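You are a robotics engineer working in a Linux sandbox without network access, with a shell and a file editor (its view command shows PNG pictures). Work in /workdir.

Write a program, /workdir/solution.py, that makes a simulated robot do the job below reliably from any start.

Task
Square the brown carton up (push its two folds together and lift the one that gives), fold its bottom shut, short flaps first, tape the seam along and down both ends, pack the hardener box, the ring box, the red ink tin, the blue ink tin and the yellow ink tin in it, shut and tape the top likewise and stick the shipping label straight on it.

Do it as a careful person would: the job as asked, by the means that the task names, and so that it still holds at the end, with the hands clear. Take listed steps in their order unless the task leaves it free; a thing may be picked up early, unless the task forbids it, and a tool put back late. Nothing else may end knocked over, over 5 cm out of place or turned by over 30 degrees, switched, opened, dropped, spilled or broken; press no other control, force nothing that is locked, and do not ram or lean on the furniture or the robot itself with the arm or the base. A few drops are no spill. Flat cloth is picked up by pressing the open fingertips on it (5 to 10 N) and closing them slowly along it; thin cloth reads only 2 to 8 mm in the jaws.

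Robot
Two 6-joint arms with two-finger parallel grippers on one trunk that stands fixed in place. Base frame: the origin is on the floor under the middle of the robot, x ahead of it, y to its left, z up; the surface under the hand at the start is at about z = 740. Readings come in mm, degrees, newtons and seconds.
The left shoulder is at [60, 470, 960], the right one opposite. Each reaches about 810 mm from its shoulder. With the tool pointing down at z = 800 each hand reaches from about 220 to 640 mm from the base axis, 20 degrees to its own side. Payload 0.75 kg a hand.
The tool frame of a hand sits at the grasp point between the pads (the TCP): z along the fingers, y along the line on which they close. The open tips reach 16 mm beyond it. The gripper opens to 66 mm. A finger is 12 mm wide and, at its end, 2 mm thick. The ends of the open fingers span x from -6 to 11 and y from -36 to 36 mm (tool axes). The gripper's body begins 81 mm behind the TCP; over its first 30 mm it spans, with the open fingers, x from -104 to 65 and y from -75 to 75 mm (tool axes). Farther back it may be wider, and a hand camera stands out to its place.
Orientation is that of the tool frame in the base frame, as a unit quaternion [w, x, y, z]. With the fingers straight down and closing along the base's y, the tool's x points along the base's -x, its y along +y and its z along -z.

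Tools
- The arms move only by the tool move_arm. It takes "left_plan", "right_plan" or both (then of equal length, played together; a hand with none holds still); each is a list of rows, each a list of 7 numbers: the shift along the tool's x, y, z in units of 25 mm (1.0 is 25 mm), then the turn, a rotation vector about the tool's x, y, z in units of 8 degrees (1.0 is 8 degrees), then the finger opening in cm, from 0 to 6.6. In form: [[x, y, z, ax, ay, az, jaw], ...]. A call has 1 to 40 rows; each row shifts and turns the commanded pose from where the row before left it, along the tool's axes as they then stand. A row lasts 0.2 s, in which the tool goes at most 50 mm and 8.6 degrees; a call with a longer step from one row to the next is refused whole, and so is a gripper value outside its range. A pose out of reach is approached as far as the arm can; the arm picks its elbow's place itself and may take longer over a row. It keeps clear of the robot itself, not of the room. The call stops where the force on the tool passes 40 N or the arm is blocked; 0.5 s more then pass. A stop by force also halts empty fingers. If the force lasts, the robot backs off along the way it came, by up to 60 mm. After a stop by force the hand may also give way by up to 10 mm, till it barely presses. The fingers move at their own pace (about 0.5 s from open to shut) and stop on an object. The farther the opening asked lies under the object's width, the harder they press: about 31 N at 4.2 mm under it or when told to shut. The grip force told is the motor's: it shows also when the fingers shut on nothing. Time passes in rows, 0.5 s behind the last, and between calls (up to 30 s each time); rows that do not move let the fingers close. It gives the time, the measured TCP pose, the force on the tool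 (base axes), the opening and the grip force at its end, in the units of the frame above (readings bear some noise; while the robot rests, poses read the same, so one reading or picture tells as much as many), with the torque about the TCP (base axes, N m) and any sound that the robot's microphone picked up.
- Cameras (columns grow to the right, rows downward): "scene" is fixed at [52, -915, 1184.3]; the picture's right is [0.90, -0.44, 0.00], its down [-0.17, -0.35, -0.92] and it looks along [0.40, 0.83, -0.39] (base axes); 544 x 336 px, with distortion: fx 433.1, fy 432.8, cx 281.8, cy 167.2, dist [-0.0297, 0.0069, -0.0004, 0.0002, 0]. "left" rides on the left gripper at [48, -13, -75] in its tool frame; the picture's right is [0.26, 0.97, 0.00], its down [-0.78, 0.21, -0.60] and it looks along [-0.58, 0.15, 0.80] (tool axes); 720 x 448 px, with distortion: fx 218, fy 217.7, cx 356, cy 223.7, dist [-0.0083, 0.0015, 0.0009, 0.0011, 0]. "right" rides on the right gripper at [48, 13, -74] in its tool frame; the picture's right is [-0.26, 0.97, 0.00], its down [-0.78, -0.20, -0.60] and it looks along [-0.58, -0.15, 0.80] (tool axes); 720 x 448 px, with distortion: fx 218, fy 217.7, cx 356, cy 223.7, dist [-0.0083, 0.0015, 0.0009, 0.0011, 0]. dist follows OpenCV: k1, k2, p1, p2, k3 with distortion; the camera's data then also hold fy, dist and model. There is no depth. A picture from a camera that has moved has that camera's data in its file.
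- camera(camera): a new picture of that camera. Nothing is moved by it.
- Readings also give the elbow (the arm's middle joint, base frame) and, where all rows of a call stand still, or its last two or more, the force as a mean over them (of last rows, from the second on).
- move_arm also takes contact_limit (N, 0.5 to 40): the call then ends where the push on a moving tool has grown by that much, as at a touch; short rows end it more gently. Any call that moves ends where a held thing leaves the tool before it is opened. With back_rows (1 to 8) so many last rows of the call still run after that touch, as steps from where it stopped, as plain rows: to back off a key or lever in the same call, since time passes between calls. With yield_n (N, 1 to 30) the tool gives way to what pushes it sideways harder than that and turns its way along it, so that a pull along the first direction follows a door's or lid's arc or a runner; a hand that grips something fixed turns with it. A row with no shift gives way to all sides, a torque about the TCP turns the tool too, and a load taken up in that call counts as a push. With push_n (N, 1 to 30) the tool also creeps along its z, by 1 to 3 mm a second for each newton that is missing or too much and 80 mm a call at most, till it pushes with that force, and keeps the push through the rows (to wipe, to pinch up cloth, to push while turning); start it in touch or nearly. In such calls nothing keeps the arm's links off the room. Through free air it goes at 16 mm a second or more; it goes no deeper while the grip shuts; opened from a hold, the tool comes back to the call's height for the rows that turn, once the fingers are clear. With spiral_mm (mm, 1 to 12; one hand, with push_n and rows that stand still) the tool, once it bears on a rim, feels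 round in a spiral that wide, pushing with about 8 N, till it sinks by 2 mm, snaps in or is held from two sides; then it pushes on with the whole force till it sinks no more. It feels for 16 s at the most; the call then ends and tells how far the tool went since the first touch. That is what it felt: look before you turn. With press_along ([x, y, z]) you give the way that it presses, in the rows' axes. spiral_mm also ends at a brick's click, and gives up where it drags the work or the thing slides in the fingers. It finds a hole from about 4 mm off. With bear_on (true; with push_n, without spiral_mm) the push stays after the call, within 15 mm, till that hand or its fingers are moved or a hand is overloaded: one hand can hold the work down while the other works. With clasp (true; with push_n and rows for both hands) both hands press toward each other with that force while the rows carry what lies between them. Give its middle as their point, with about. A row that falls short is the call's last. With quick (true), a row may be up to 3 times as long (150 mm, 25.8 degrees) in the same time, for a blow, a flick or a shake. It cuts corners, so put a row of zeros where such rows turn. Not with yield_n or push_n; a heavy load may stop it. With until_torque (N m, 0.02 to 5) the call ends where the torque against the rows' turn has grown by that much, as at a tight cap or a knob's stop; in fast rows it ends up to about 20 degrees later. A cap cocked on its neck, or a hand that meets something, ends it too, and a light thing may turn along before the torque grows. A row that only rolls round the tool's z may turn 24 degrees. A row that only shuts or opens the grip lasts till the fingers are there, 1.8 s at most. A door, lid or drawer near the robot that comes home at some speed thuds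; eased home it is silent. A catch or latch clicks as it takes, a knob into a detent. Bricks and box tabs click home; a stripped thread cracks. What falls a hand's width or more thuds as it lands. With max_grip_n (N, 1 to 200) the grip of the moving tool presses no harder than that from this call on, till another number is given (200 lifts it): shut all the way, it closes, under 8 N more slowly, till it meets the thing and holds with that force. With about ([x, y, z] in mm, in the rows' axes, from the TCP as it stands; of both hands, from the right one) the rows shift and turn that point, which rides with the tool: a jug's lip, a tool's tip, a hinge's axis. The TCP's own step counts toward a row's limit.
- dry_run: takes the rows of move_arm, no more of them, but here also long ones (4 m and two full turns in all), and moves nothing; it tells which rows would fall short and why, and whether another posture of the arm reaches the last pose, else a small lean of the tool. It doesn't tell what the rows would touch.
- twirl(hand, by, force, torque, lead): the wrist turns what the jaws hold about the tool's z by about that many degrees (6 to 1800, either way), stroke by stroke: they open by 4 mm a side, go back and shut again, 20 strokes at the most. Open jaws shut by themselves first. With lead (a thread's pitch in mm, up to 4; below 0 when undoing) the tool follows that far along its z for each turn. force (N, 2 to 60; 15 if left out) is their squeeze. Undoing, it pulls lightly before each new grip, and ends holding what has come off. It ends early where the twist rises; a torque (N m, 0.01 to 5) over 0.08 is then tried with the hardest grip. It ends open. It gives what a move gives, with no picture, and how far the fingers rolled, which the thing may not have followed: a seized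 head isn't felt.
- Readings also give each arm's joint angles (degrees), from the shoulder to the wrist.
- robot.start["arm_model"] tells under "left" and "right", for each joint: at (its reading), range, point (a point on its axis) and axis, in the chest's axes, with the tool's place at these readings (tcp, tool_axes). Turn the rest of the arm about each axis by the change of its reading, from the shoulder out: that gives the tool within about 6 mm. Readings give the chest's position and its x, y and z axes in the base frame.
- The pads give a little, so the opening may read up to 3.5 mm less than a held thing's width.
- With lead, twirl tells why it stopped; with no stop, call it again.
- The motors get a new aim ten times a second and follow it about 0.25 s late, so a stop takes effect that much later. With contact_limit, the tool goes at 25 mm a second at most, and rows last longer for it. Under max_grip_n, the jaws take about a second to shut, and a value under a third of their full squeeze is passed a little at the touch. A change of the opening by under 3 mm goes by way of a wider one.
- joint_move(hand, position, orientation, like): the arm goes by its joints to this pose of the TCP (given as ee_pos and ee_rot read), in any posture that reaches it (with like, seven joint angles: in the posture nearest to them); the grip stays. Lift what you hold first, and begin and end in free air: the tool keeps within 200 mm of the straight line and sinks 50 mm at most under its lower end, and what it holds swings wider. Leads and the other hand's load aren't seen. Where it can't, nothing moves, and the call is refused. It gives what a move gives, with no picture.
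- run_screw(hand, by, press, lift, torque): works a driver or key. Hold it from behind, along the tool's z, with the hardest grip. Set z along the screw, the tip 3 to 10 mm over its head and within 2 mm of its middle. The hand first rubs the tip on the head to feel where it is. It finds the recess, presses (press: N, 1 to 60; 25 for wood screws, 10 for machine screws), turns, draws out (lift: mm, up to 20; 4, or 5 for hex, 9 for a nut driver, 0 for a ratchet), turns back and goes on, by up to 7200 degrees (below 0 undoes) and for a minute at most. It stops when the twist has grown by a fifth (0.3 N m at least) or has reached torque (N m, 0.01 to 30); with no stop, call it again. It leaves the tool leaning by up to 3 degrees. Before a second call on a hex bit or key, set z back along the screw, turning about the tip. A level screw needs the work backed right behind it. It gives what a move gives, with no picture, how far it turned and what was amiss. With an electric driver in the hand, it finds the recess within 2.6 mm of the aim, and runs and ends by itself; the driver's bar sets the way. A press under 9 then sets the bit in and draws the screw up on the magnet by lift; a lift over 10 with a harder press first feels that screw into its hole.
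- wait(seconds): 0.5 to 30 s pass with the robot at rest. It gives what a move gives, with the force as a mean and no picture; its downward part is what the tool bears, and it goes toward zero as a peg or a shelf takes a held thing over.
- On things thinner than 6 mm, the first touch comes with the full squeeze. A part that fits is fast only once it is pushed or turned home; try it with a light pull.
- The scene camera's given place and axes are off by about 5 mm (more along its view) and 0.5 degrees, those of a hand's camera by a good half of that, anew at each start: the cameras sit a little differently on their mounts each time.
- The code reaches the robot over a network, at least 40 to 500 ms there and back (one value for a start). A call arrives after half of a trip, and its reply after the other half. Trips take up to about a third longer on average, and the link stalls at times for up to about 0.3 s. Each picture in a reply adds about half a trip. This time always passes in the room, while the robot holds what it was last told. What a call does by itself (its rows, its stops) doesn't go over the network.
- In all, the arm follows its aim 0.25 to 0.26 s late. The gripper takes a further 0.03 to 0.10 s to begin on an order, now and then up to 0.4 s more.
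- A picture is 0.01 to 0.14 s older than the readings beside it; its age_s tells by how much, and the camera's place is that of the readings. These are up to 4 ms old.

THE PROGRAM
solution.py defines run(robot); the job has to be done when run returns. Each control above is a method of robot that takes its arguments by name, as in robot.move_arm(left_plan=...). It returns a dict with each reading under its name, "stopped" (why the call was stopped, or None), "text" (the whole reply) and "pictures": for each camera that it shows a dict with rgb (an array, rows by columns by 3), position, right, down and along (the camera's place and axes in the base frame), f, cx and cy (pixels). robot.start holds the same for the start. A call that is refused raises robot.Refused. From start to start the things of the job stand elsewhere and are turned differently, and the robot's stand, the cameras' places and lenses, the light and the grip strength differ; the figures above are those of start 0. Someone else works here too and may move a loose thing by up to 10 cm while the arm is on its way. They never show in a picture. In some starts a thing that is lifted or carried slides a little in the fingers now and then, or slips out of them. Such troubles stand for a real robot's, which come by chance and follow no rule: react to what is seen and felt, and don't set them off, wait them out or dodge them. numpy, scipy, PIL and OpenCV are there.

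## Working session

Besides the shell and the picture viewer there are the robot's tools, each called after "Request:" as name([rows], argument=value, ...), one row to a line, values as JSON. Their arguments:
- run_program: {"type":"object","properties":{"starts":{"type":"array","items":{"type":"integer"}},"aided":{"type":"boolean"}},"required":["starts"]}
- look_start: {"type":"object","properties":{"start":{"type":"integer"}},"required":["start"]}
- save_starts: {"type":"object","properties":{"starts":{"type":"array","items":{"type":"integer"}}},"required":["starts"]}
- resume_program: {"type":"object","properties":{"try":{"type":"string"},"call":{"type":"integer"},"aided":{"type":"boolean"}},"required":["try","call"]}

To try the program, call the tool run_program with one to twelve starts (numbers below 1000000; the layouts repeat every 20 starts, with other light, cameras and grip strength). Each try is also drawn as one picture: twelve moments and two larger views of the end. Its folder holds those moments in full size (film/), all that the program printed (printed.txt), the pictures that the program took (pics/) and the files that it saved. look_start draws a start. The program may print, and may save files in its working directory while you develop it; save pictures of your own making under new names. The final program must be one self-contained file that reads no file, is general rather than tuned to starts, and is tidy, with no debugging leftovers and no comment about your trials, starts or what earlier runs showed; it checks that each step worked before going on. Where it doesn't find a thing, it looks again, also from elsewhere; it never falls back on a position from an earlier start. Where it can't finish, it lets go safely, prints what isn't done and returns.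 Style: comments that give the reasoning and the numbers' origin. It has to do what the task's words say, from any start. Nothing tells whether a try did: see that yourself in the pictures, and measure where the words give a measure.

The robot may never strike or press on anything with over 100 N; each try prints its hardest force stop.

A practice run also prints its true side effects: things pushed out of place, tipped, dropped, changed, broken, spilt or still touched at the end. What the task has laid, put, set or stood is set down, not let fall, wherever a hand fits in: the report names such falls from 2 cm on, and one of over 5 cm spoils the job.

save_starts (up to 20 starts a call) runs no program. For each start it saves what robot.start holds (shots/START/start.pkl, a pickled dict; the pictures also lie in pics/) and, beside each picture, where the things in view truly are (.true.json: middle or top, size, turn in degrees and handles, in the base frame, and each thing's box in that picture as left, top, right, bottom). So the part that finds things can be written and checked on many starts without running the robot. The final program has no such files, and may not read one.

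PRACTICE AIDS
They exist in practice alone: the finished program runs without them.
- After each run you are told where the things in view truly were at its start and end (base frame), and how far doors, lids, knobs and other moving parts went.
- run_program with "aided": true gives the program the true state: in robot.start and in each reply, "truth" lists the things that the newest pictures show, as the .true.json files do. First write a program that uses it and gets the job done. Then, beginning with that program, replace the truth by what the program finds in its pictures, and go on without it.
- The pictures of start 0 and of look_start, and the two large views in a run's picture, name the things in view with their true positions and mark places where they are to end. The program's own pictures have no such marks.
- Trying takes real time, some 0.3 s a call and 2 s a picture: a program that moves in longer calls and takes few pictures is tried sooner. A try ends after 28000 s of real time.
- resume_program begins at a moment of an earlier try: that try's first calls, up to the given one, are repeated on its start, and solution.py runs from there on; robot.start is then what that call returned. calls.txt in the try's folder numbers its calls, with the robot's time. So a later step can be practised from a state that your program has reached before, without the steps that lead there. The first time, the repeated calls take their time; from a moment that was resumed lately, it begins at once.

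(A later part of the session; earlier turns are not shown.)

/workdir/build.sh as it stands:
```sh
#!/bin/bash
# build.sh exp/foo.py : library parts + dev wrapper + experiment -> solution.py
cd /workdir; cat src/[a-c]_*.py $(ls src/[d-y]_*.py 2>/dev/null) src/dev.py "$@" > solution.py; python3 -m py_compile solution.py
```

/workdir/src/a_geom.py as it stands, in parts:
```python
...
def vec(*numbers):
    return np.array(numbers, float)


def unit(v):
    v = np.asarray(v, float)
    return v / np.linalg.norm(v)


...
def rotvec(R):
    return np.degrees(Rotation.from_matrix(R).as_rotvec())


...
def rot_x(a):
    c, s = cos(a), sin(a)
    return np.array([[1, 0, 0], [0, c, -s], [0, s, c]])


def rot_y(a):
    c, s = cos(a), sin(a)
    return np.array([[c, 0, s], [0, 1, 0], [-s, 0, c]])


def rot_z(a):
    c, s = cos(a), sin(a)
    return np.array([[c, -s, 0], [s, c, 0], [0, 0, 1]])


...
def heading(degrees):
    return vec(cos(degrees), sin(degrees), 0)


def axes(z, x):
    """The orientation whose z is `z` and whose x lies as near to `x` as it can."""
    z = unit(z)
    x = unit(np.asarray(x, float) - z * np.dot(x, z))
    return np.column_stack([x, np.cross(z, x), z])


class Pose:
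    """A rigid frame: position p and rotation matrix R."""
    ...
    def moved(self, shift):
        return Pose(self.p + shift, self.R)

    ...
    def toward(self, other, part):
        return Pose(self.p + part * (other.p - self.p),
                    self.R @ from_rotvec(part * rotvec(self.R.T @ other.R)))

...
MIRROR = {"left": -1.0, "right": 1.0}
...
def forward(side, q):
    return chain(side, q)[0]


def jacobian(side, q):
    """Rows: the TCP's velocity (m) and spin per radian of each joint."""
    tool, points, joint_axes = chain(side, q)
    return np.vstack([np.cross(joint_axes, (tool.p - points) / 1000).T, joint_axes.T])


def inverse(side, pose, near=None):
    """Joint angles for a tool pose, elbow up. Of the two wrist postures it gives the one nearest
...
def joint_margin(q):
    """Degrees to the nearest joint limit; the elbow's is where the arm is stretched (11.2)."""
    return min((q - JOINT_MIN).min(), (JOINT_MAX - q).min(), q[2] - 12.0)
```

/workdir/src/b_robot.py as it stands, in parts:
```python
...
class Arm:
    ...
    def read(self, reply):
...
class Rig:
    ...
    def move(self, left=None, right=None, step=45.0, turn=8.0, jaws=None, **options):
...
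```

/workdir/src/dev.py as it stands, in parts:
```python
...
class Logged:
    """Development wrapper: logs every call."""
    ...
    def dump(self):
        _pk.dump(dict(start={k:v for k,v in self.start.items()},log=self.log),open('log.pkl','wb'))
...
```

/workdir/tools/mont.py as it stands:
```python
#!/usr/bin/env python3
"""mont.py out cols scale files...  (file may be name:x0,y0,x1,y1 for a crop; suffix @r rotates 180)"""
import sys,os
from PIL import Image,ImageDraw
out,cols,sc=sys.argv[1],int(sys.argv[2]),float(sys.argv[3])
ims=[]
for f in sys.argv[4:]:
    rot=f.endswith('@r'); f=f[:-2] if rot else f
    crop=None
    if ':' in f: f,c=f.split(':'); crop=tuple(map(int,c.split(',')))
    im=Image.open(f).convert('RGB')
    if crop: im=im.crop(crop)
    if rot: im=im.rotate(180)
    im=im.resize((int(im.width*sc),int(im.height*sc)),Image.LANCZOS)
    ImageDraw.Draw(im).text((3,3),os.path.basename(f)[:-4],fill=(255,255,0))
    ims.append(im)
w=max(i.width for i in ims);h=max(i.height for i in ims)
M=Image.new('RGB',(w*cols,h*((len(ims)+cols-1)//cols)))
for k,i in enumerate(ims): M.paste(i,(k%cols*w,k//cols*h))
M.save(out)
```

Request:
run_program(starts=[0], aided=true)

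```text
start 0: the program ran to its end; ended at 59 s after 48 calls; force stops 0; side effects: none; picture: runs/004_start0/film.png
truly, at the start (base frame, mm): brown carton middle [351.0, -196.0, 742.0], turned -81.0 degrees; hardener box middle [546.0, 180.0, 756.0], turned 146.0 degrees; brown carton inside top [307.0, -203.0, 823.0], turned -81.0 degrees; ring box middle [474.0, -13.0, 752.0], turned -91.0 degrees; ink tin middle [317.0, -1.0, 760.0], turned 49.0 degrees; ink tin middle [433.0, 123.0, 760.0], turned 107.0 degrees; ink tin middle [365.0, 266.0, 760.0], turned -114.0 degrees; shipping label middle [560.0, 13.0, 815.0], turned -89.0 degrees; brown carton back top flap middle [466.0, -340.0, 751.0], turned to 0.0 degrees (shut 90.0, open 0.0); brown carton front top flap middle [442.0, -182.0, 742.0], turned to 0.0 degrees (shut 90.0, open 0.0); brown carton back wall middle [376.0, -354.0, 751.0], turned to 178.0 degrees (shut 90.0, open 0.0); brown carton left top flap middle [433.0, -153.0, 748.0], turned to 0.0 degrees (shut 90.0, open 0.0); brown carton right top flap middle [467.0, -370.0, 745.0], turned to -0.0 degrees (shut 90.0, open 0.0); brown carton left wall middle [347.0, -166.0, 748.0], turned to 2.0 degrees (shut 90.0, open 0.0); brown carton right wall middle [381.0, -384.0, 745.0], turned to 2.0 degrees (shut 90.0, open 0.0); brown carton back bottom flap middle [286.0, -368.0, 751.0], turned to 0.0 degrees (shut 90.0, open 0.0)
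truly, at the end (base frame, mm): brown carton middle [351.0, -196.0, 742.0], turned -81.0 degrees; hardener box middle [546.0, 180.0, 756.0], turned 146.0 degrees; brown carton inside top [307.0, -203.0, 823.0], turned -81.0 degrees; ring box middle [474.0, -13.0, 752.0], turned -91.0 degrees; ink tin middle [317.0, -1.0, 760.0], turned 49.0 degrees; ink tin middle [433.0, 123.0, 760.0], turned 107.0 degrees; ink tin middle [365.0, 266.0, 760.0], turned -114.0 degrees; shipping label middle [560.0, 13.0, 815.0], turned -89.0 degrees; red tape gun middle [472.0, -602.0, 769.0], turned 25.0 degrees; brown carton right bottom flap middle [294.0, -397.0, 745.0], turned to -0.0 degrees (shut 90.0, open 0.0); brown carton back bottom flap middle [286.0, -368.0, 751.0], turned to 0.0 degrees (shut 90.0, open 0.0); brown carton right wall middle [381.0, -384.0, 745.0], turned to 2.0 degrees (shut 90.0, open 0.0); brown carton back wall middle [376.0, -354.0, 751.0], turned to 178.0 degrees (shut 90.0, open 0.0); brown carton right top flap middle [467.0, -370.0, 745.0], turned to -0.0 degrees (shut 90.0, open 0.0); label feeder middle [586.0, 14.0, 777.0], turned -89.0 degrees; brown carton back top flap middle [466.0, -340.0, 751.0], turned to 0.0 degrees (shut 90.0, open 0.0)
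truly, parts that move: brown carton back top flap turns from 90 (shut) to 0 (open) degrees: 0 at the start, 0 to 0 on the way, 0 at the end; brown carton front top flap turns from 90 (shut) to 0 (open) degrees: 0 at the start, 0 to 0 on the way, 0 at the end; brown carton back wall turns from 90 (shut) to 0 (open) degrees: 178 at the start, 178 to 178 on the way, 178 at the end; brown carton left top flap turns from 90 (shut) to 0 (open) degrees: 0 at the start, 0 to 0 on the way, 0 at the end; brown carton right top flap turns from 90 (shut) to 0 (open) degrees: -0 at the start, -0 to -0 on the way, -0 at the end; brown carton left wall turns from 90 (shut) to 0 (open) degrees: 2 at the start, 2 to 2 on the way, 2 at the end; brown carton right wall turns from 90 (shut) to 0 (open) degrees: 2 at the start, 2 to 2 on the way, 2 at the end; brown carton back bottom flap turns from 90 (shut) to 0 (open) degrees: 0 at the start, 0 to 0 on the way, 0 at the end
4 right [ 600. -560.  850.] [-8.9 56.5 39.  -1.5 94.3 -8.9]
7 right [ 570. -590.  830.] [-12.1  55.2  46.2  -3.1  93.3 -11.8]
10 right [ 480. -630.  850.] [-18.7  36.1  78.3  -4.8  79.8 -17.3]
13 right [ 420. -660.  850.] [-24.8  28.4  92.2  -6.5  73.2 -22.1]
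16 right [ 560. -500.  830.] [  0.5  37.9  78.5 -11.1  64.1  95.5]
19 right [ 520. -650.  830.] [ -24.3   41.2   72.3    7.4   73.6 -136.8]
22 right [ 620. -570.  830.] [-10.1  53.   49.1   0.   77.9 139.9]
25 right [ 430. -560.  830.] [ -9.6  15.8 117.4 -11.8  40.9  58.9]
28 right [ 326.3 -231.1  939.4] [ 54.1   7.6 107.3 -23.3  73.2  15.3]
30 right [ 441.8 -316.6  952.1] [ 17.   19.2  85.9  10.   85.1 -82.7]
32 right [ 345.6 -233.9  985.7] [ 49.9   5.4 100.  -19.8  79.  -45.6]
34 right [ 331.8 -214.6 1002.7] [ 48.    1.8  99.3  -9.3  76.6 143.2]
36 right [ 468.2 -372.  1013.8] [  6.4  26.9  64.6  16.  109.7 -30.5]
38 right [ 456.  -245.9  973.8] [ 30.2  39.6  49.9  -1.8 114.8 -26. ]
40 right [ 390.2 -346.8  966.3] [  6.3   4.  107.3  26.4  75.9  67.4]
42 right [ 493.8 -346.4  940.2] [  7.5  46.3  49.6  21.9 118.    7. ]
44 right [ 393.5 -299.1  980.3] [25.   8.9 94.4  4.  83.3 -6.9]
46 right [ 327.9 -368.4  942.9] [ -1.6 -14.9 136.6  41.1  56.1  60.2]
48 right [ 372.9 -321.9  957.4] [ 22.2  -4.8 116.4   6.2  59.2 -81.6]
```

```bash
cd /workdir; P=runs/004_start0; tools/mont.py tmp/m.png 2 1 $P/c00[47]_right.png $P/c01[0369]_right.png $P/c02[25]_right.png
```

```text
(no output)
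```

View /workdir/tmp/m.png

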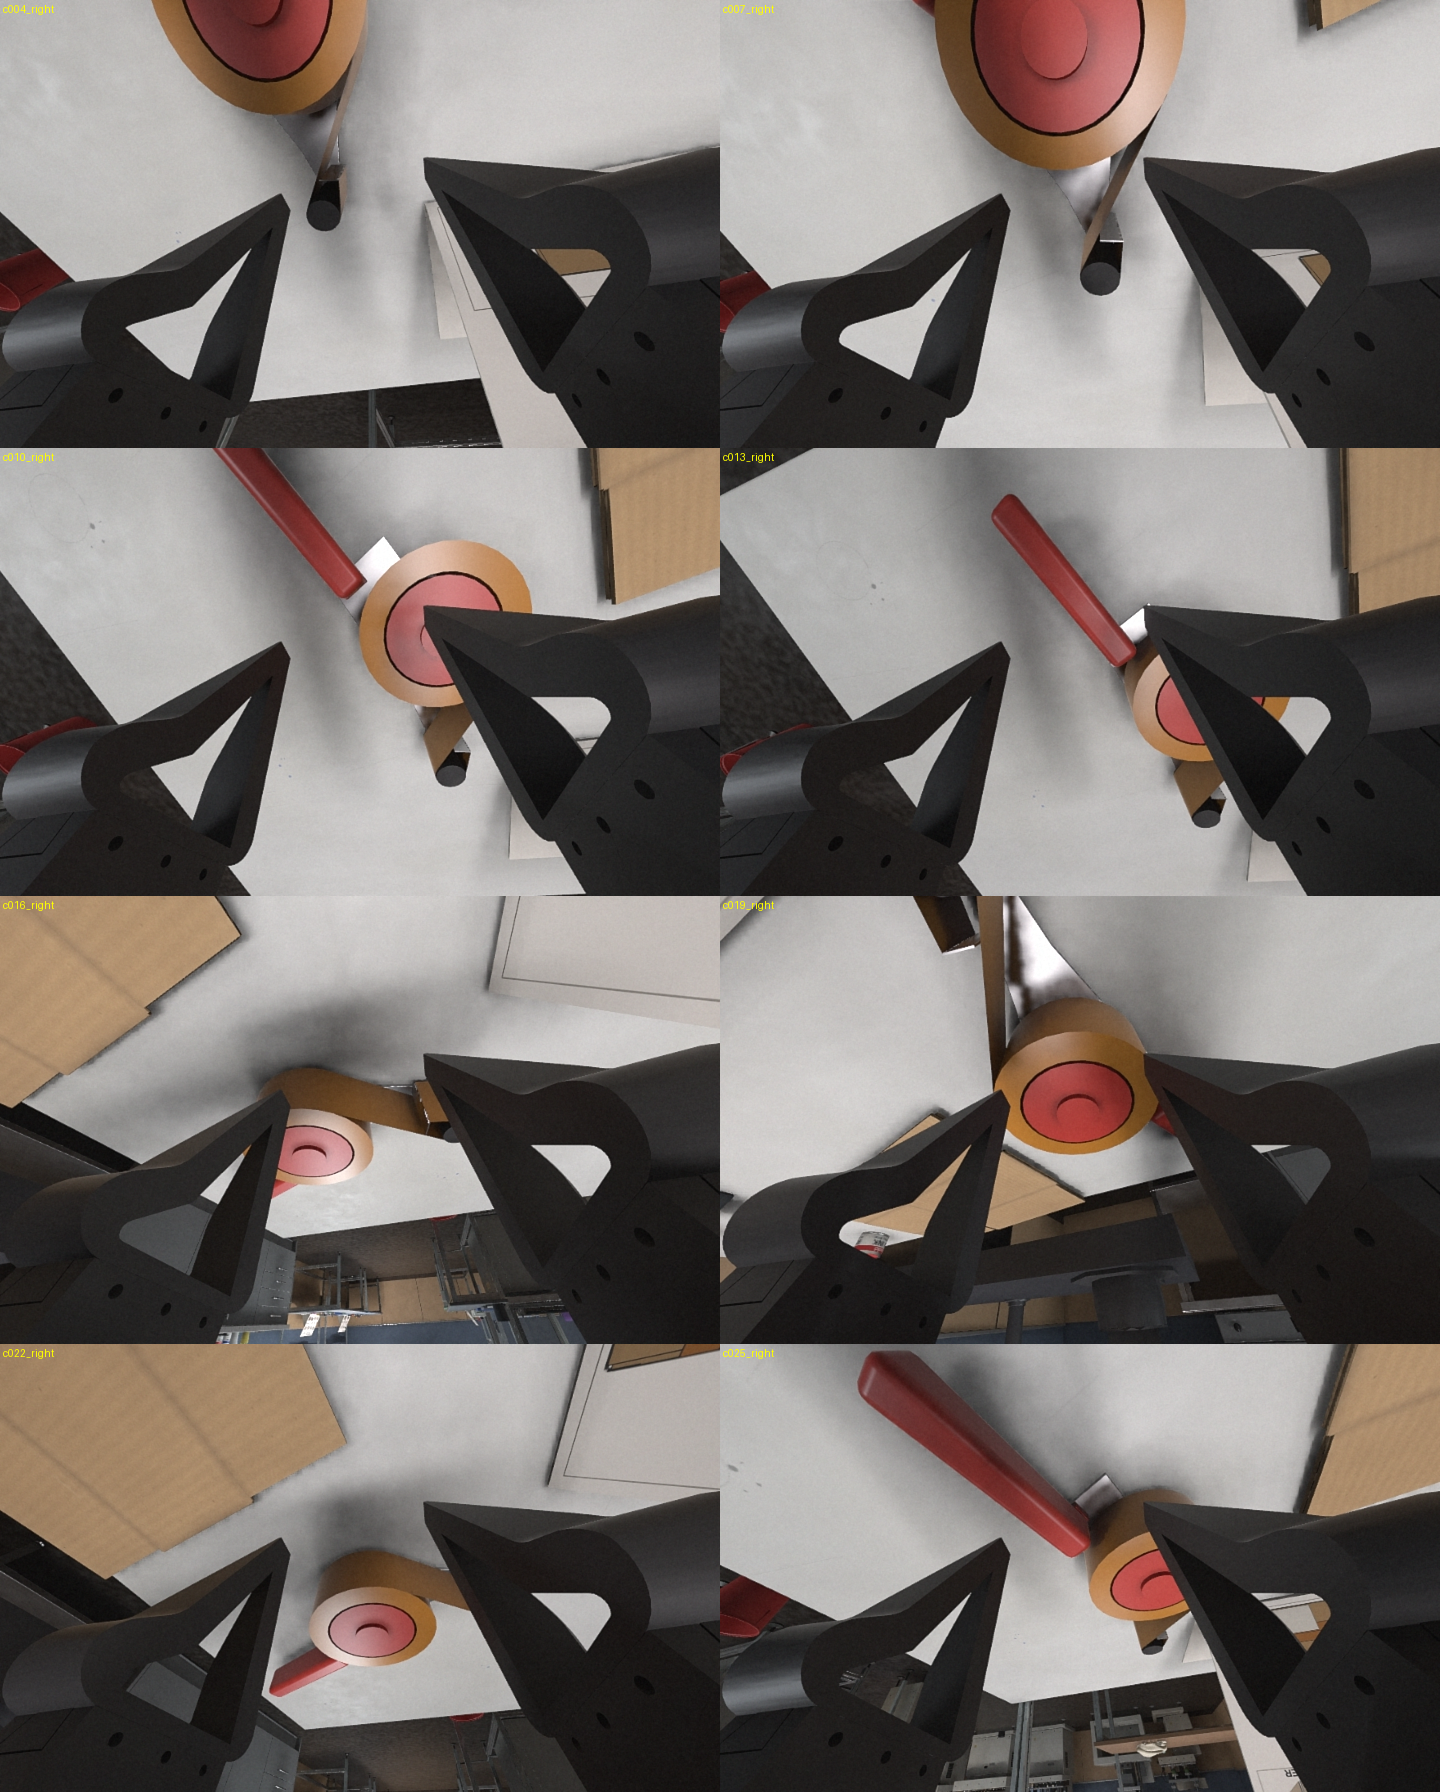

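```bash
cd /workdir; P=runs/004_start0; tools/mont.py tmp/m.png 3 3.4 $P/c004_right.png:260,90,410,240 $P/c007_right.png:300,150,450,300 $P/c019_right.png:170,0,320,150 runs/003_start0/pics/017_right.png:0,80,150,230 runs/003_start0/pics/013_right.png:0,80,150,230 $P/c016_right.png:340,130,490,280
```

```text
(no output)
```

View /workdir/tmp/m.png

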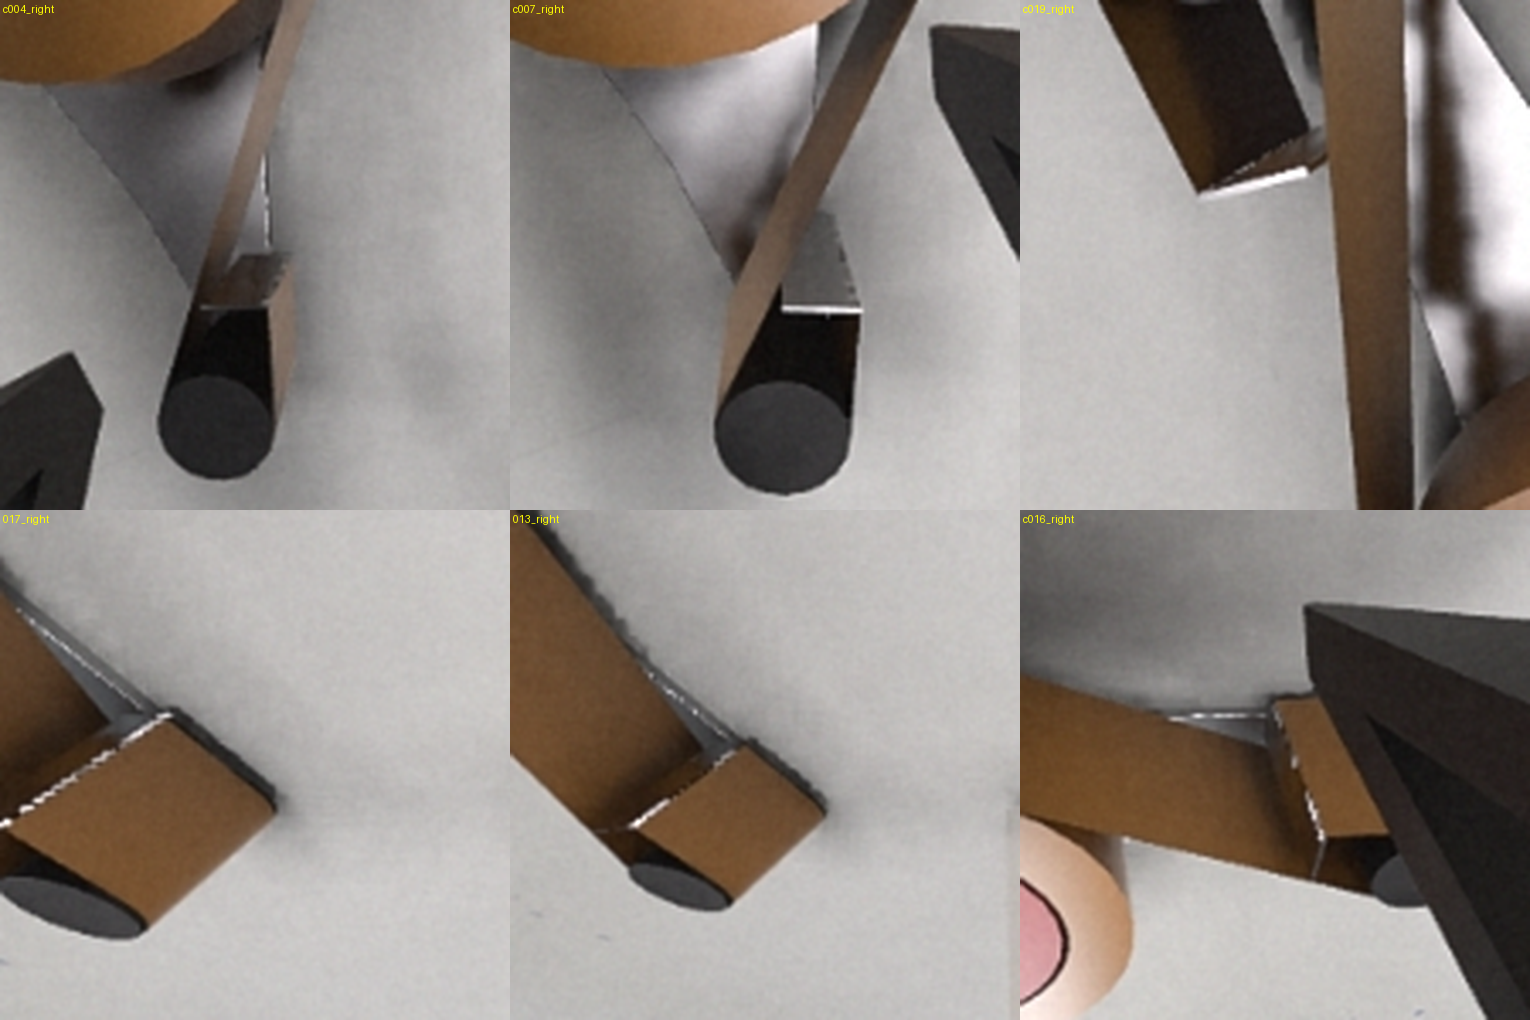

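```bash
cd /workdir; cat > tmp/k2.py <<'E'
import pickle
exec(open('src/a_geom.py').read())
np.set_printoptions(precision=2,suppress=True,linewidth=200)
L=pickle.load(open('runs/004_start0/log.pkl','rb'))['log']
A=[];B=[];prev=None
for e in L:
    if 'aim' not in e: continue
    r=e['reply'];q=np.delete(r['right_joint angles'],2)
    qa=inverse('right',Pose(*e['aim']['right']),q)
    tau=jacobian('right',q).T@np.r_[r['right_wrist_force'],r['right_torque']]
    if prev is not None: print(e['n'],np.round(qa-prev,0),qa-q,tau)
    prev=qa
    A.append(qa-q);B.append(tau)
A=np.array(A);B=np.array(B)
for j in range(6): print(j,np.polyfit(A[:,j],B[:,j],1),np.corrcoef(A[:,j],B[:,j])[0,1])
E
python3 tmp/k2.py; P=runs/004_start0; tools/mont.py tmp/m.png 3 0.7 $P/c028_right.png $P/c0[34]?_right.png
```

```text
2 [-12.  47. -67.  -2.  30. -12.] [-0.1  -0.   -0.3  -1.07 -0.12 -0.48] [0.01 1.21 1.99 0.05 1.74 0.04]
3 [ 0.  1.  6.  0. -7.  0.] [-0.1  -0.27  0.81 -0.94 -0.06 -0.28] [ 0.16 -1.45 -1.01  0.05 -0.27  0.06]
5 [-3. -3.  3. -2.  5. -3.] [ 0.04 -2.43  1.82 -0.94 -0.52 -0.06] [ 0.14 -0.57 -2.26  0.08 -2.25  0.07]
6 [ 0.  2.  4.  0. -6.  0.] [ 0.04 -0.51 -0.48 -0.9   0.47  0.36] [ 0.13 -0.13 -1.21  0.06 -1.21 -0.01]
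8 [ -7. -22.  29.  -2.  -8.  -6.] [ 0.06 -1.88  0.79 -0.98  0.05  0.32] [-0.39  0.05 -1.76 -0.2  -1.44  0.05]
9 [ 0.  3.  3. -0. -6.  0.] [ 0.06 -0.46  1.41 -1.05 -0.68  0.82] [-0.13 -0.77 -0.76 -0.09 -0.16 -0.04]
11 [ -6. -11.  11.  -1.  -1.  -6.] [-0.47 -1.51  0.74 -1.24 -0.29 -0.15] [ 0.31 -0.16 -1.73  0.15 -1.16  0.07]
12 [ 0.  4.  3. -0. -6.  1.] [-0.47 -0.29  1.15 -1.3  -0.59  0.76] [-0.05 -0.58 -0.33 -0.02  0.05 -0.03]
14 [ 25.   6. -16.  -4.  -4. 116.] [ 0.34  0.63 -1.18 -0.97  0.48  0.89] [-0.39 -0.02  1.51 -0.04  1.22 -0.04]
15 [ 0.  3.  2. -0. -6.  1.] [ 0.34  0.51  0.09 -1.13  0.13  0.85] [ 0.24 -0.93 -0.68  0.04 -0.1  -0.03]
17 [ -25.    0.   -9.   18.   15. -232.] [  -9.85   -1.55    2.79    7.28   -4.34 -311.07] [ 0.3   0.3   1.71  0.03  1.28 -0.07]
18 [ 0.  3.  3.  0. -6. -1.] [  -9.85   -1.89    4.3     7.25   -4.86 -311.9 ] [ 0.12 -0.83 -0.55 -0.03 -0.03 -0.02]
20 [ 14.  10. -27.  -7.  10. 277.] [ -9.62  23.51 -44.06  -1.    19.65  50.18] [-0.33 -0.32 -1.73 -0.09 -1.08  0.06]
21 [ 0.  2.  4.  0. -6.  0.] [ -9.62  23.25 -42.33  -1.2   19.49  50.28] [-0.04 -0.71 -0.95  0.   -0.36  0.04]
23 [  0. -42.  66. -10. -30. -83.] [ 16.95  -0.7   -0.34 -18.17   2.79  88.2 ] [-0.21 -0.27 -1.65 -0.02 -0.9  -0.  ]
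24 [ 0.  5.  2. -1. -7.  2.] [ 16.95   0.65   0.01 -20.68   2.13  91.57] [-0.11 -0.64 -0.69 -0.01 -0.18  0.01]
26 [ 13.  -7. -18.  12.  30. -56.] [ 21.74  19.57 -23.53  -1.2    3.96  81.44] [-0.31 -0.26 -1.5  -0.06 -0.86  0.09]
27 [ 51.  -2.   8. -23.   2.  12.] [130.62  60.14 -46.74 -41.73  -3.25 189.95] [-0.05 -0.2  -0.79  0.25 -0.33  0.04]
29 [-37.  12. -21.  33.  12. -98.] [ 27.05  26.75 -38.38  14.44   3.36  71.55] [-0.16  0.28  1.55  0.08  0.69  0.05]
31 [ 33. -14.  14. -30.  -6.  37.] [ 77.7   45.47 -40.93 -22.16   2.91 129.4 ] [ 0.06 -0.11 -0.76  0.14 -0.47  0.04]
33 [ -2.  -4.  -1.  10.  -2. 189.] [ 75.84  42.03 -41.77 -11.77   0.52 318.22] [-0.12 -0.22 -1.21 -0.06 -0.48  0.03]
35 [ -42.   25.  -35.   25.   33. -174.] [ 34.18  67.07 -76.47  13.55  33.58 144.46] [-0.15 -0.12 -0.87 -0.06 -0.37  0.04]
37 [ 24.  13. -15. -18.   5.   5.] [ 57.93  80.6  -91.69  -4.32  38.85 149.53] [-0.08 -0.02 -0.45 -0.03 -0.18  0.05]
39 [-24. -36.  57.  28. -39.  93.] [ 28.64  -8.86  -1.46  31.35 -18.47 117.79] [-0.03  0.24  1.33  0.02  0.51 -0.07]
41 [  1.  42. -58.  -4.  42. -60.] [ -1.9   45.93 -71.12  36.14  32.14  95.92] [ 0.21 -0.05 -1.25 -0.03 -0.67  0.03]
43 [ 17. -37.  45. -18. -35. -14.] [ 59.6   17.52 -30.54   0.63   3.13 153.2 ] [0.12 0.29 1.47 0.05 0.63 0.07]
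45 [-27. -24.  42.  37. -27.  67.] [ 29.8  -49.54  45.3   42.84 -50.44 105.47] [ 0.21  0.33  1.63  0.13  0.64 -0.05]
47 [  24.   10.  -20.  -35.    3. -142.] [  60.43  -14.61    1.58   -2.15  -28.62 -206.02] [-0.56 -0.12 -1.54 -0.23 -0.82 -0.07]
0 [-0.   -0.03] -0.14423446011608296
1 [ 0.   -0.22] 0.02644910423203271
2 [ 0.01 -0.37] 0.16754550948375163
3 [-0.  0.] -0.12372990585097945
4 [-0.01 -0.24] -0.19237206844196061
5 [0.   0.01] 0.44293314674336465
```

View /workdir/tmp/m.png

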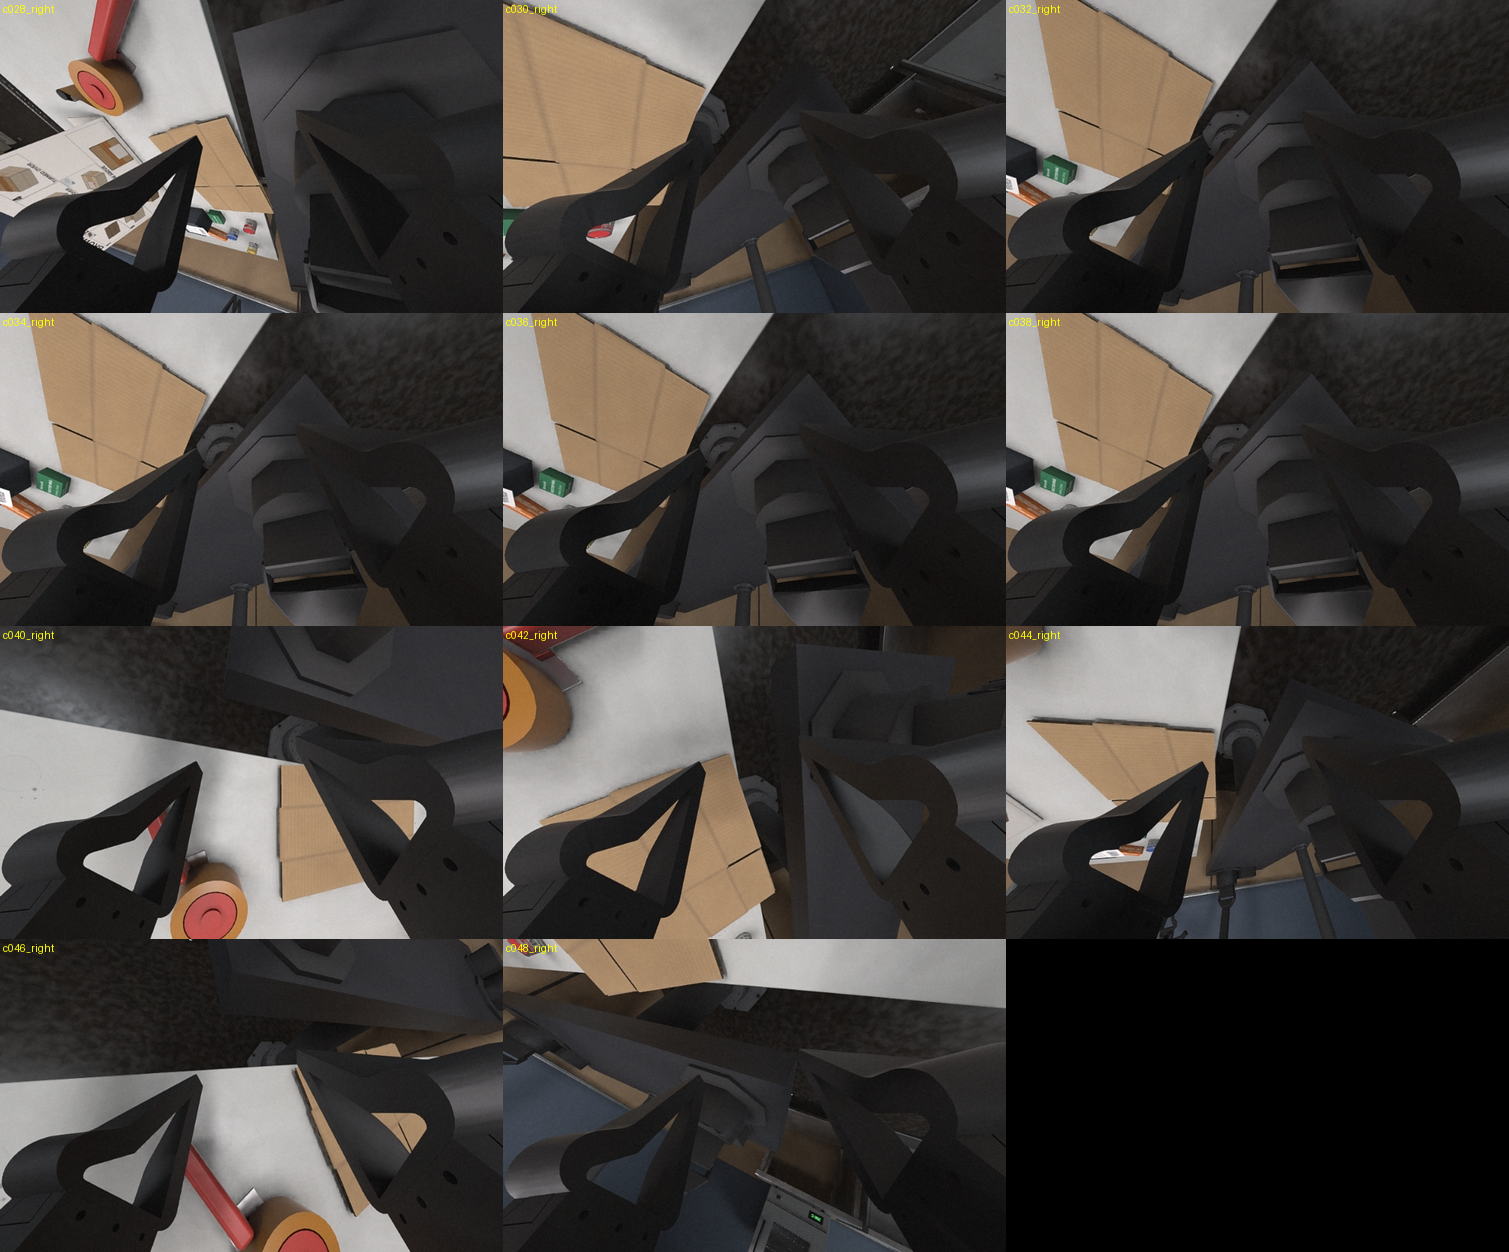

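```bash
cd /workdir; python3 -c "
import pickle
L=pickle.load(open('runs/004_start0/log.pkl','rb'))['log']
for e in L:
    if e['n'] in (17,31,33):
        print('\n'.join(l for l in e['reply']['text'].split('\n') if not l.startswith(('left','chest'))));print([k for k in e['reply'] if not k.startswith(('left_','right_'))])
print(L[3]['reply']['text'])
print(L[-1]['wall'])
"
```

```text
time: 19.4
right_ee_pos: [534.0, -591.3, 869.9]
right_ee_rot: [-0.015, 0.993, -0.082, -0.089]
right_wrist_force: [-6.4, 2.1, 0.5]
right_torque: [-0.05, -0.05, 0.08]
right_width: 65.9
right_grip_force: 0.1
right_joint angles: [-14.4, 39.7, 0.0, 67.0, 0.0, 83.5, 175.0]
right_elbow: [289.8, -529.1, 1153.0]
right hand out of reach, approached as far as the arm can: row 14 (row 14: joint 6 at its end (1 is at the shoulder); short by 2.0 mm and 4.0 degrees)
right joints allow a turn about the tool's z of: [0.0, -350.0]
['stopped', 'text', 'time', 'right hand out of reach, approached as far as the arm can', "right joints allow a turn about the tool's z of", 'chest position', 'chest axes', 'truth', 'pictures']
time: 37.3
right_ee_pos: [203.2, -536.5, 972.0]
right_ee_rot: [-0.015, 0.957, -0.287, 0.03]
right_wrist_force: [2.2, -0.3, 0.6]
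right_torque: [-0.04, -0.03, -0.04]
right_width: 65.9
right_grip_force: 0.1
right_joint angles: [-27.8, -40.1, 0.0, 140.9, 2.4, 76.1, -175.0]
right_elbow: [-70.0, -400.8, 1228.0]
right hand out of reach, approached as far as the arm can: row 4 (row 4: joint 6 at its end (1 is at the shoulder); short by 18.0 mm and 4.0 degrees)
right joints allow a turn about the tool's z of: [350.0, 0.0]
['stopped', 'text', 'time', 'right hand out of reach, approached as far as the arm can', "right joints allow a turn about the tool's z of", 'chest position', 'chest axes', 'truth', 'pictures']
time: 38.4
right_ee_pos: [202.9, -535.8, 971.4]
right_ee_rot: [-0.016, 0.957, -0.287, 0.029]
right_wrist_force: [2.1, -1.6, 2.0]
right_torque: [0.03, 0.06, -0.03]
right_width: 65.9
right_grip_force: 0.0
right_joint angles: [-27.8, -40.2, 0.0, 141.1, 2.5, 76.1, -175.0]
right_elbow: [-71.0, -401.0, 1228.0]
right hand out of reach, approached as far as the arm can: row 1 (row 1: joint 6 at its end (1 is at the shoulder); short by 2.0 mm and 8.0 degrees)
right joints allow a turn about the tool's z of: [350.0, 0.0]
['stopped', 'text', 'time', 'right hand out of reach, approached as far as the arm can', "right joints allow a turn about the tool's z of", 'chest position', 'chest axes', 'truth', 'pictures']
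taken
42.18851137161255
```

```bash
cd /workdir; cat > exp/e2.py <<'E'

def swing(arm, goal):
    q0=inverse(arm.side,arm.aim,arm.q); q1=inverse(arm.side,goal)
    for n in range(1,80):
        t=[forward(arm.side,q0+(q1-q0)*i/n) for i in range(n+1)]
        if all(np.linalg.norm(a.p-b.p)<45 and np.linalg.norm(rotvec(a.R.T@b.R))<8 for a,b in zip(t,t[1:])): break
    return t[1:]
def run(robot):
    robot=Logged(robot); rig=Rig(robot)
    try:
        rng=np.random.default_rng(0)
        D=axes(-Z,-X)
        t=robot.truth['brown carton']; C=vec(*t['centre'])+80*heading(t['yaw'])
        rig.move(left=swing(rig.left,Pose([350,350,1000],D)))
        for side in ('right','left'):
            arm=rig.arms[side]; poses=[]
            while len(poses)<(20 if side=='right' else 12):
                yaw=rng.uniform(-110,110); tilt=rng.uniform(-10,40); roll=rng.uniform(-25,25)
                R=rot_z(yaw)@rot_y(tilt)@rot_x(roll)@D
                if side=='left': R=rot_x(-25)@R
                d=R@unit([-0.25,0,1]); c=C-d*rng.uniform(260,380)
                P=Pose(c-R@vec(48,13,-74),R); q=inverse(side,P)
                if joint_margin(q)<8 or P.p[0]<270 or P.p[2]<880 or P.p[0]>C[0]+130 or q[4]<20: continue
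                poses.append((q[5],P))
            poses.sort(key=lambda e:e[0])
            for k,(_,P) in enumerate(poses):
                w=swing(arm,P)
                if k%2:
                    a=w[-2] if len(w)>1 else arm.aim
                    w=w[:-1]+[a.toward(P,f) for f in (0.5,0.75,0.9,1)]
                rig.move(**{side:w}); robot.camera(camera=side)
                if k%5==0: rig.move(**{side:[arm.aim]*5})
            rig.move(**{side:swing(arm,Pose([400,-300*MIRROR[side],950],D))})
            if side=='right':
                for d in (Z,-Z,X,-X,Y,-Y):
                    for i in range(4):
                        rig.move(right=arm.aim.moved(d*6),step=3)
                rig.move(right=swing(arm,Pose([400,-550,1000],D)))
    finally: robot.dump()
E
./build.sh exp/e2.py
```

```text
(no output)
```

Request:
run_program(starts=[0,4], aided=true)

```text
start 0: the program ran to its end; ended at 124 s after 99 calls; force stops 0; side effects: none; picture: runs/005_start0/film.png
truly, at the start (base frame, mm): brown carton middle [351.0, -196.0, 742.0], turned -81.0 degrees; hardener box middle [546.0, 180.0, 756.0], turned 146.0 degrees; brown carton inside top [307.0, -203.0, 823.0], turned -81.0 degrees; ring box middle [474.0, -13.0, 752.0], turned -91.0 degrees; ink tin middle [317.0, -1.0, 760.0], turned 49.0 degrees; ink tin middle [433.0, 123.0, 760.0], turned 107.0 degrees; ink tin middle [365.0, 266.0, 760.0], turned -114.0 degrees; shipping label middle [560.0, 13.0, 815.0], turned -89.0 degrees; brown carton back top flap middle [466.0, -340.0, 751.0], turned to 0.0 degrees (shut 90.0, open 0.0); brown carton front top flap middle [442.0, -182.0, 742.0], turned to 0.0 degrees (shut 90.0, open 0.0); brown carton back wall middle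 [376.0, -354.0, 751.0], turned to 178.0 degrees (shut 90.0, open 0.0); brown carton left top flap middle [433.0, -153.0, 748.0], turned to 0.0 degrees (shut 90.0, open 0.0); brown carton right top flap middle [467.0, -370.0, 745.0], turned to -0.0 degrees (shut 90.0, open 0.0); brown carton left wall middle [347.0, -166.0, 748.0], turned to 2.0 degrees (shut 90.0, open 0.0); brown carton right wall middle [381.0, -384.0, 745.0], turned to 2.0 degrees (shut 90.0, open 0.0); brown carton back bottom flap middle [286.0, -368.0, 751.0], turned to 0.0 degrees (shut 90.0, open 0.0)
truly, at the end (base frame, mm): hardener box middle [546.0, 180.0, 756.0], turned 146.0 degrees; brown carton inside top [307.0, -203.0, 823.0], turned -81.0 degrees; ring box middle [474.0, -13.0, 752.0], turned -91.0 degrees; ink tin middle [317.0, -1.0, 760.0], turned 49.0 degrees; ink tin middle [433.0, 123.0, 760.0], turned 107.0 degrees; ink tin middle [365.0, 266.0, 760.0], turned -114.0 degrees; shipping label middle [560.0, 13.0, 815.0], turned -89.0 degrees; red tape gun middle [472.0, -602.0, 769.0], turned 25.0 degrees; brown carton right wall middle [381.0, -384.0, 745.0], turned to 2.0 degrees (shut 90.0, open 0.0); brown carton right bottom flap middle [294.0, -397.0, 745.0], turned to -0.0 degrees (shut 90.0, open 0.0); brown carton back wall middle [376.0, -354.0, 751.0], turned to 178.0 degrees (shut 90.0, open 0.0); brown carton right top flap middle [467.0, -370.0, 745.0], turned to -0.0 degrees (shut 90.0, open 0.0); brown carton back bottom flap middle [286.0, -368.0, 751.0], turned to 0.0 degrees (shut 90.0, open 0.0); brown carton back top flap middle [466.0, -340.0, 751.0], turned to 0.0 degrees (shut 90.0, open 0.0); label feeder middle [586.0, 14.0, 777.0], turned -89.0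 degrees; brown carton front bottom flap middle [261.0, -210.0, 742.0], turned to 0.0 degrees (shut 90.0, open 0.0)
truly, parts that move: brown carton back top flap turns from 90 (shut) to 0 (open) degrees: 0 at the start, 0 to 0 on the way, 0 at the end; brown carton front top flap turns from 90 (shut) to 0 (open) degrees: 0 at the start, 0 to 0 on the way, 0 at the end; brown carton back wall turns from 90 (shut) to 0 (open) degrees: 178 at the start, 178 to 178 on the way, 178 at the end; brown carton left top flap turns from 90 (shut) to 0 (open) degrees: 0 at the start, 0 to 0 on the way, 0 at the end; brown carton right top flap turns from 90 (shut) to 0 (open) degrees: -0 at the start, -0 to -0 on the way, -0 at the end; brown carton left wall turns from 90 (shut) to 0 (open) degrees: 2 at the start, 2 to 2 on the way, 2 at the end; brown carton right wall turns from 90 (shut) to 0 (open) degrees: 2 at the start, 2 to 2 on the way, 2 at the end; brown carton back bottom flap turns from 90 (shut) to 0 (open) degrees: 0 at the start, 0 to 0 on the way, 0 at the end

start 4: the program ran to its end; ended at 118 s after 99 calls; force stops 0; side effects: none; picture: runs/005_start4/film.png
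truly, at the start (base frame, mm): brown carton middle [380.0, -120.0, 742.0], turned -90.0 degrees; hardener box middle [410.0, 270.0, 756.0], turned -79.0 degrees; brown carton inside top [335.0, -120.0, 823.0], turned -90.0 degrees; ring box middle [417.0, 52.0, 752.0], turned -160.0 degrees; ink tin middle [311.0, 64.0, 760.0], turned -128.0 degrees; ink tin middle [278.0, 140.0, 760.0], turned -2.0 degrees; ink tin middle [495.0, 233.0, 760.0], turned 157.0 degrees; shipping label middle [520.0, 110.0, 815.0], turned -90.0 degrees; brown carton left bottom flap middle [293.0, -90.0, 748.0], turned to 0.0 degrees (shut 90.0, open 0.0); brown carton left wall middle [380.0, -90.0, 748.0], turned to 2.0 degrees (shut 90.0, open 0.0); brown carton front bottom flap middle [289.0, -120.0, 742.0], turned to 0.0 degrees (shut 90.0, open 0.0); brown carton left top flap middle [467.0, -90.0, 748.0], turned to 0.0 degrees (shut 90.0, open 0.0); brown carton back bottom flap middle [289.0, -280.0, 751.0], turned to 0.0 degrees (shut 90.0, open 0.0); brown carton front top flap middle [471.0, -120.0, 742.0], turned to 0.0 degrees (shut 90.0, open 0.0); brown carton back wall middle [380.0, -280.0, 751.0], turned to 178.0 degrees (shut 90.0, open 0.0); brown carton right bottom flap middle [293.0, -310.0, 745.0], turned to -0.0 degrees (shut 90.0, open 0.0)
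truly, at the end (base frame, mm): hardener box middle [410.0, 270.0, 756.0], turned -79.0 degrees; brown carton inside top [335.0, -120.0, 823.0], turned -90.0 degrees; ring box middle [417.0, 52.0, 752.0], turned -160.0 degrees; ink tin middle [311.0, 64.0, 760.0], turned -128.0 degrees; ink tin middle [278.0, 140.0, 760.0], turned -2.0 degrees; ink tin middle [495.0, 233.0, 760.0], turned 157.0 degrees; shipping label middle [520.0, 110.0, 815.0], turned -90.0 degrees; red tape gun middle [409.0, -526.0, 769.0], turned 10.0 degrees; label feeder middle [546.0, 110.0, 777.0], turned -90.0 degrees; brown carton right wall middle [380.0, -310.0, 745.0], turned to 2.0 degrees (shut 90.0, open 0.0); brown carton right top flap middle [467.0, -310.0, 745.0], turned to -0.0 degrees (shut 90.0, open 0.0); brown carton right bottom flap middle [293.0, -310.0, 745.0], turned to -0.0 degrees (shut 90.0, open 0.0); brown carton back wall middle [380.0, -280.0, 751.0], turned to 178.0 degrees (shut 90.0, open 0.0); brown carton back top flap middle [471.0, -280.0, 751.0], turned to 0.0 degrees (shut 90.0, open 0.0); brown carton back bottom flap middle [289.0, -280.0, 751.0], turned to 0.0 degrees (shut 90.0, open 0.0); brown carton left wall middle [380.0, -90.0, 748.0], turned to 2.0 degrees (shut 90.0, open 0.0)
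truly, parts that move: brown carton left bottom flap turns from 90 (shut) to 0 (open) degrees: 0 at the start, 0 to 0 on the way, 0 at the end; brown carton left wall turns from 90 (shut) to 0 (open) degrees: 2 at the start, 2 to 2 on the way, 2 at the end; brown carton front bottom flap turns from 90 (shut) to 0 (open) degrees: 0 at the start, 0 to 0 on the way, 0 at the end; brown carton left top flap turns from 90 (shut) to 0 (open) degrees: 0 at the start, 0 to 0 on the way, 0 at the end; brown carton back bottom flap turns from 90 (shut) to 0 (open) degrees: 0 at the start, 0 to 0 on the way, 0 at the end; brown carton front top flap turns from 90 (shut) to 0 (open) degrees: 0 at the start, 0 to 0 on the way, 0 at the end; brown carton back wall turns from 90 (shut) to 0 (open) degrees: 178 at the start, 178 to 178 on the way, 178 at the end; brown carton right bottom flap turns from 90 (shut) to 0 (open) degrees: -0 at the start, -0 to -0 on the way, -0 at the end
```

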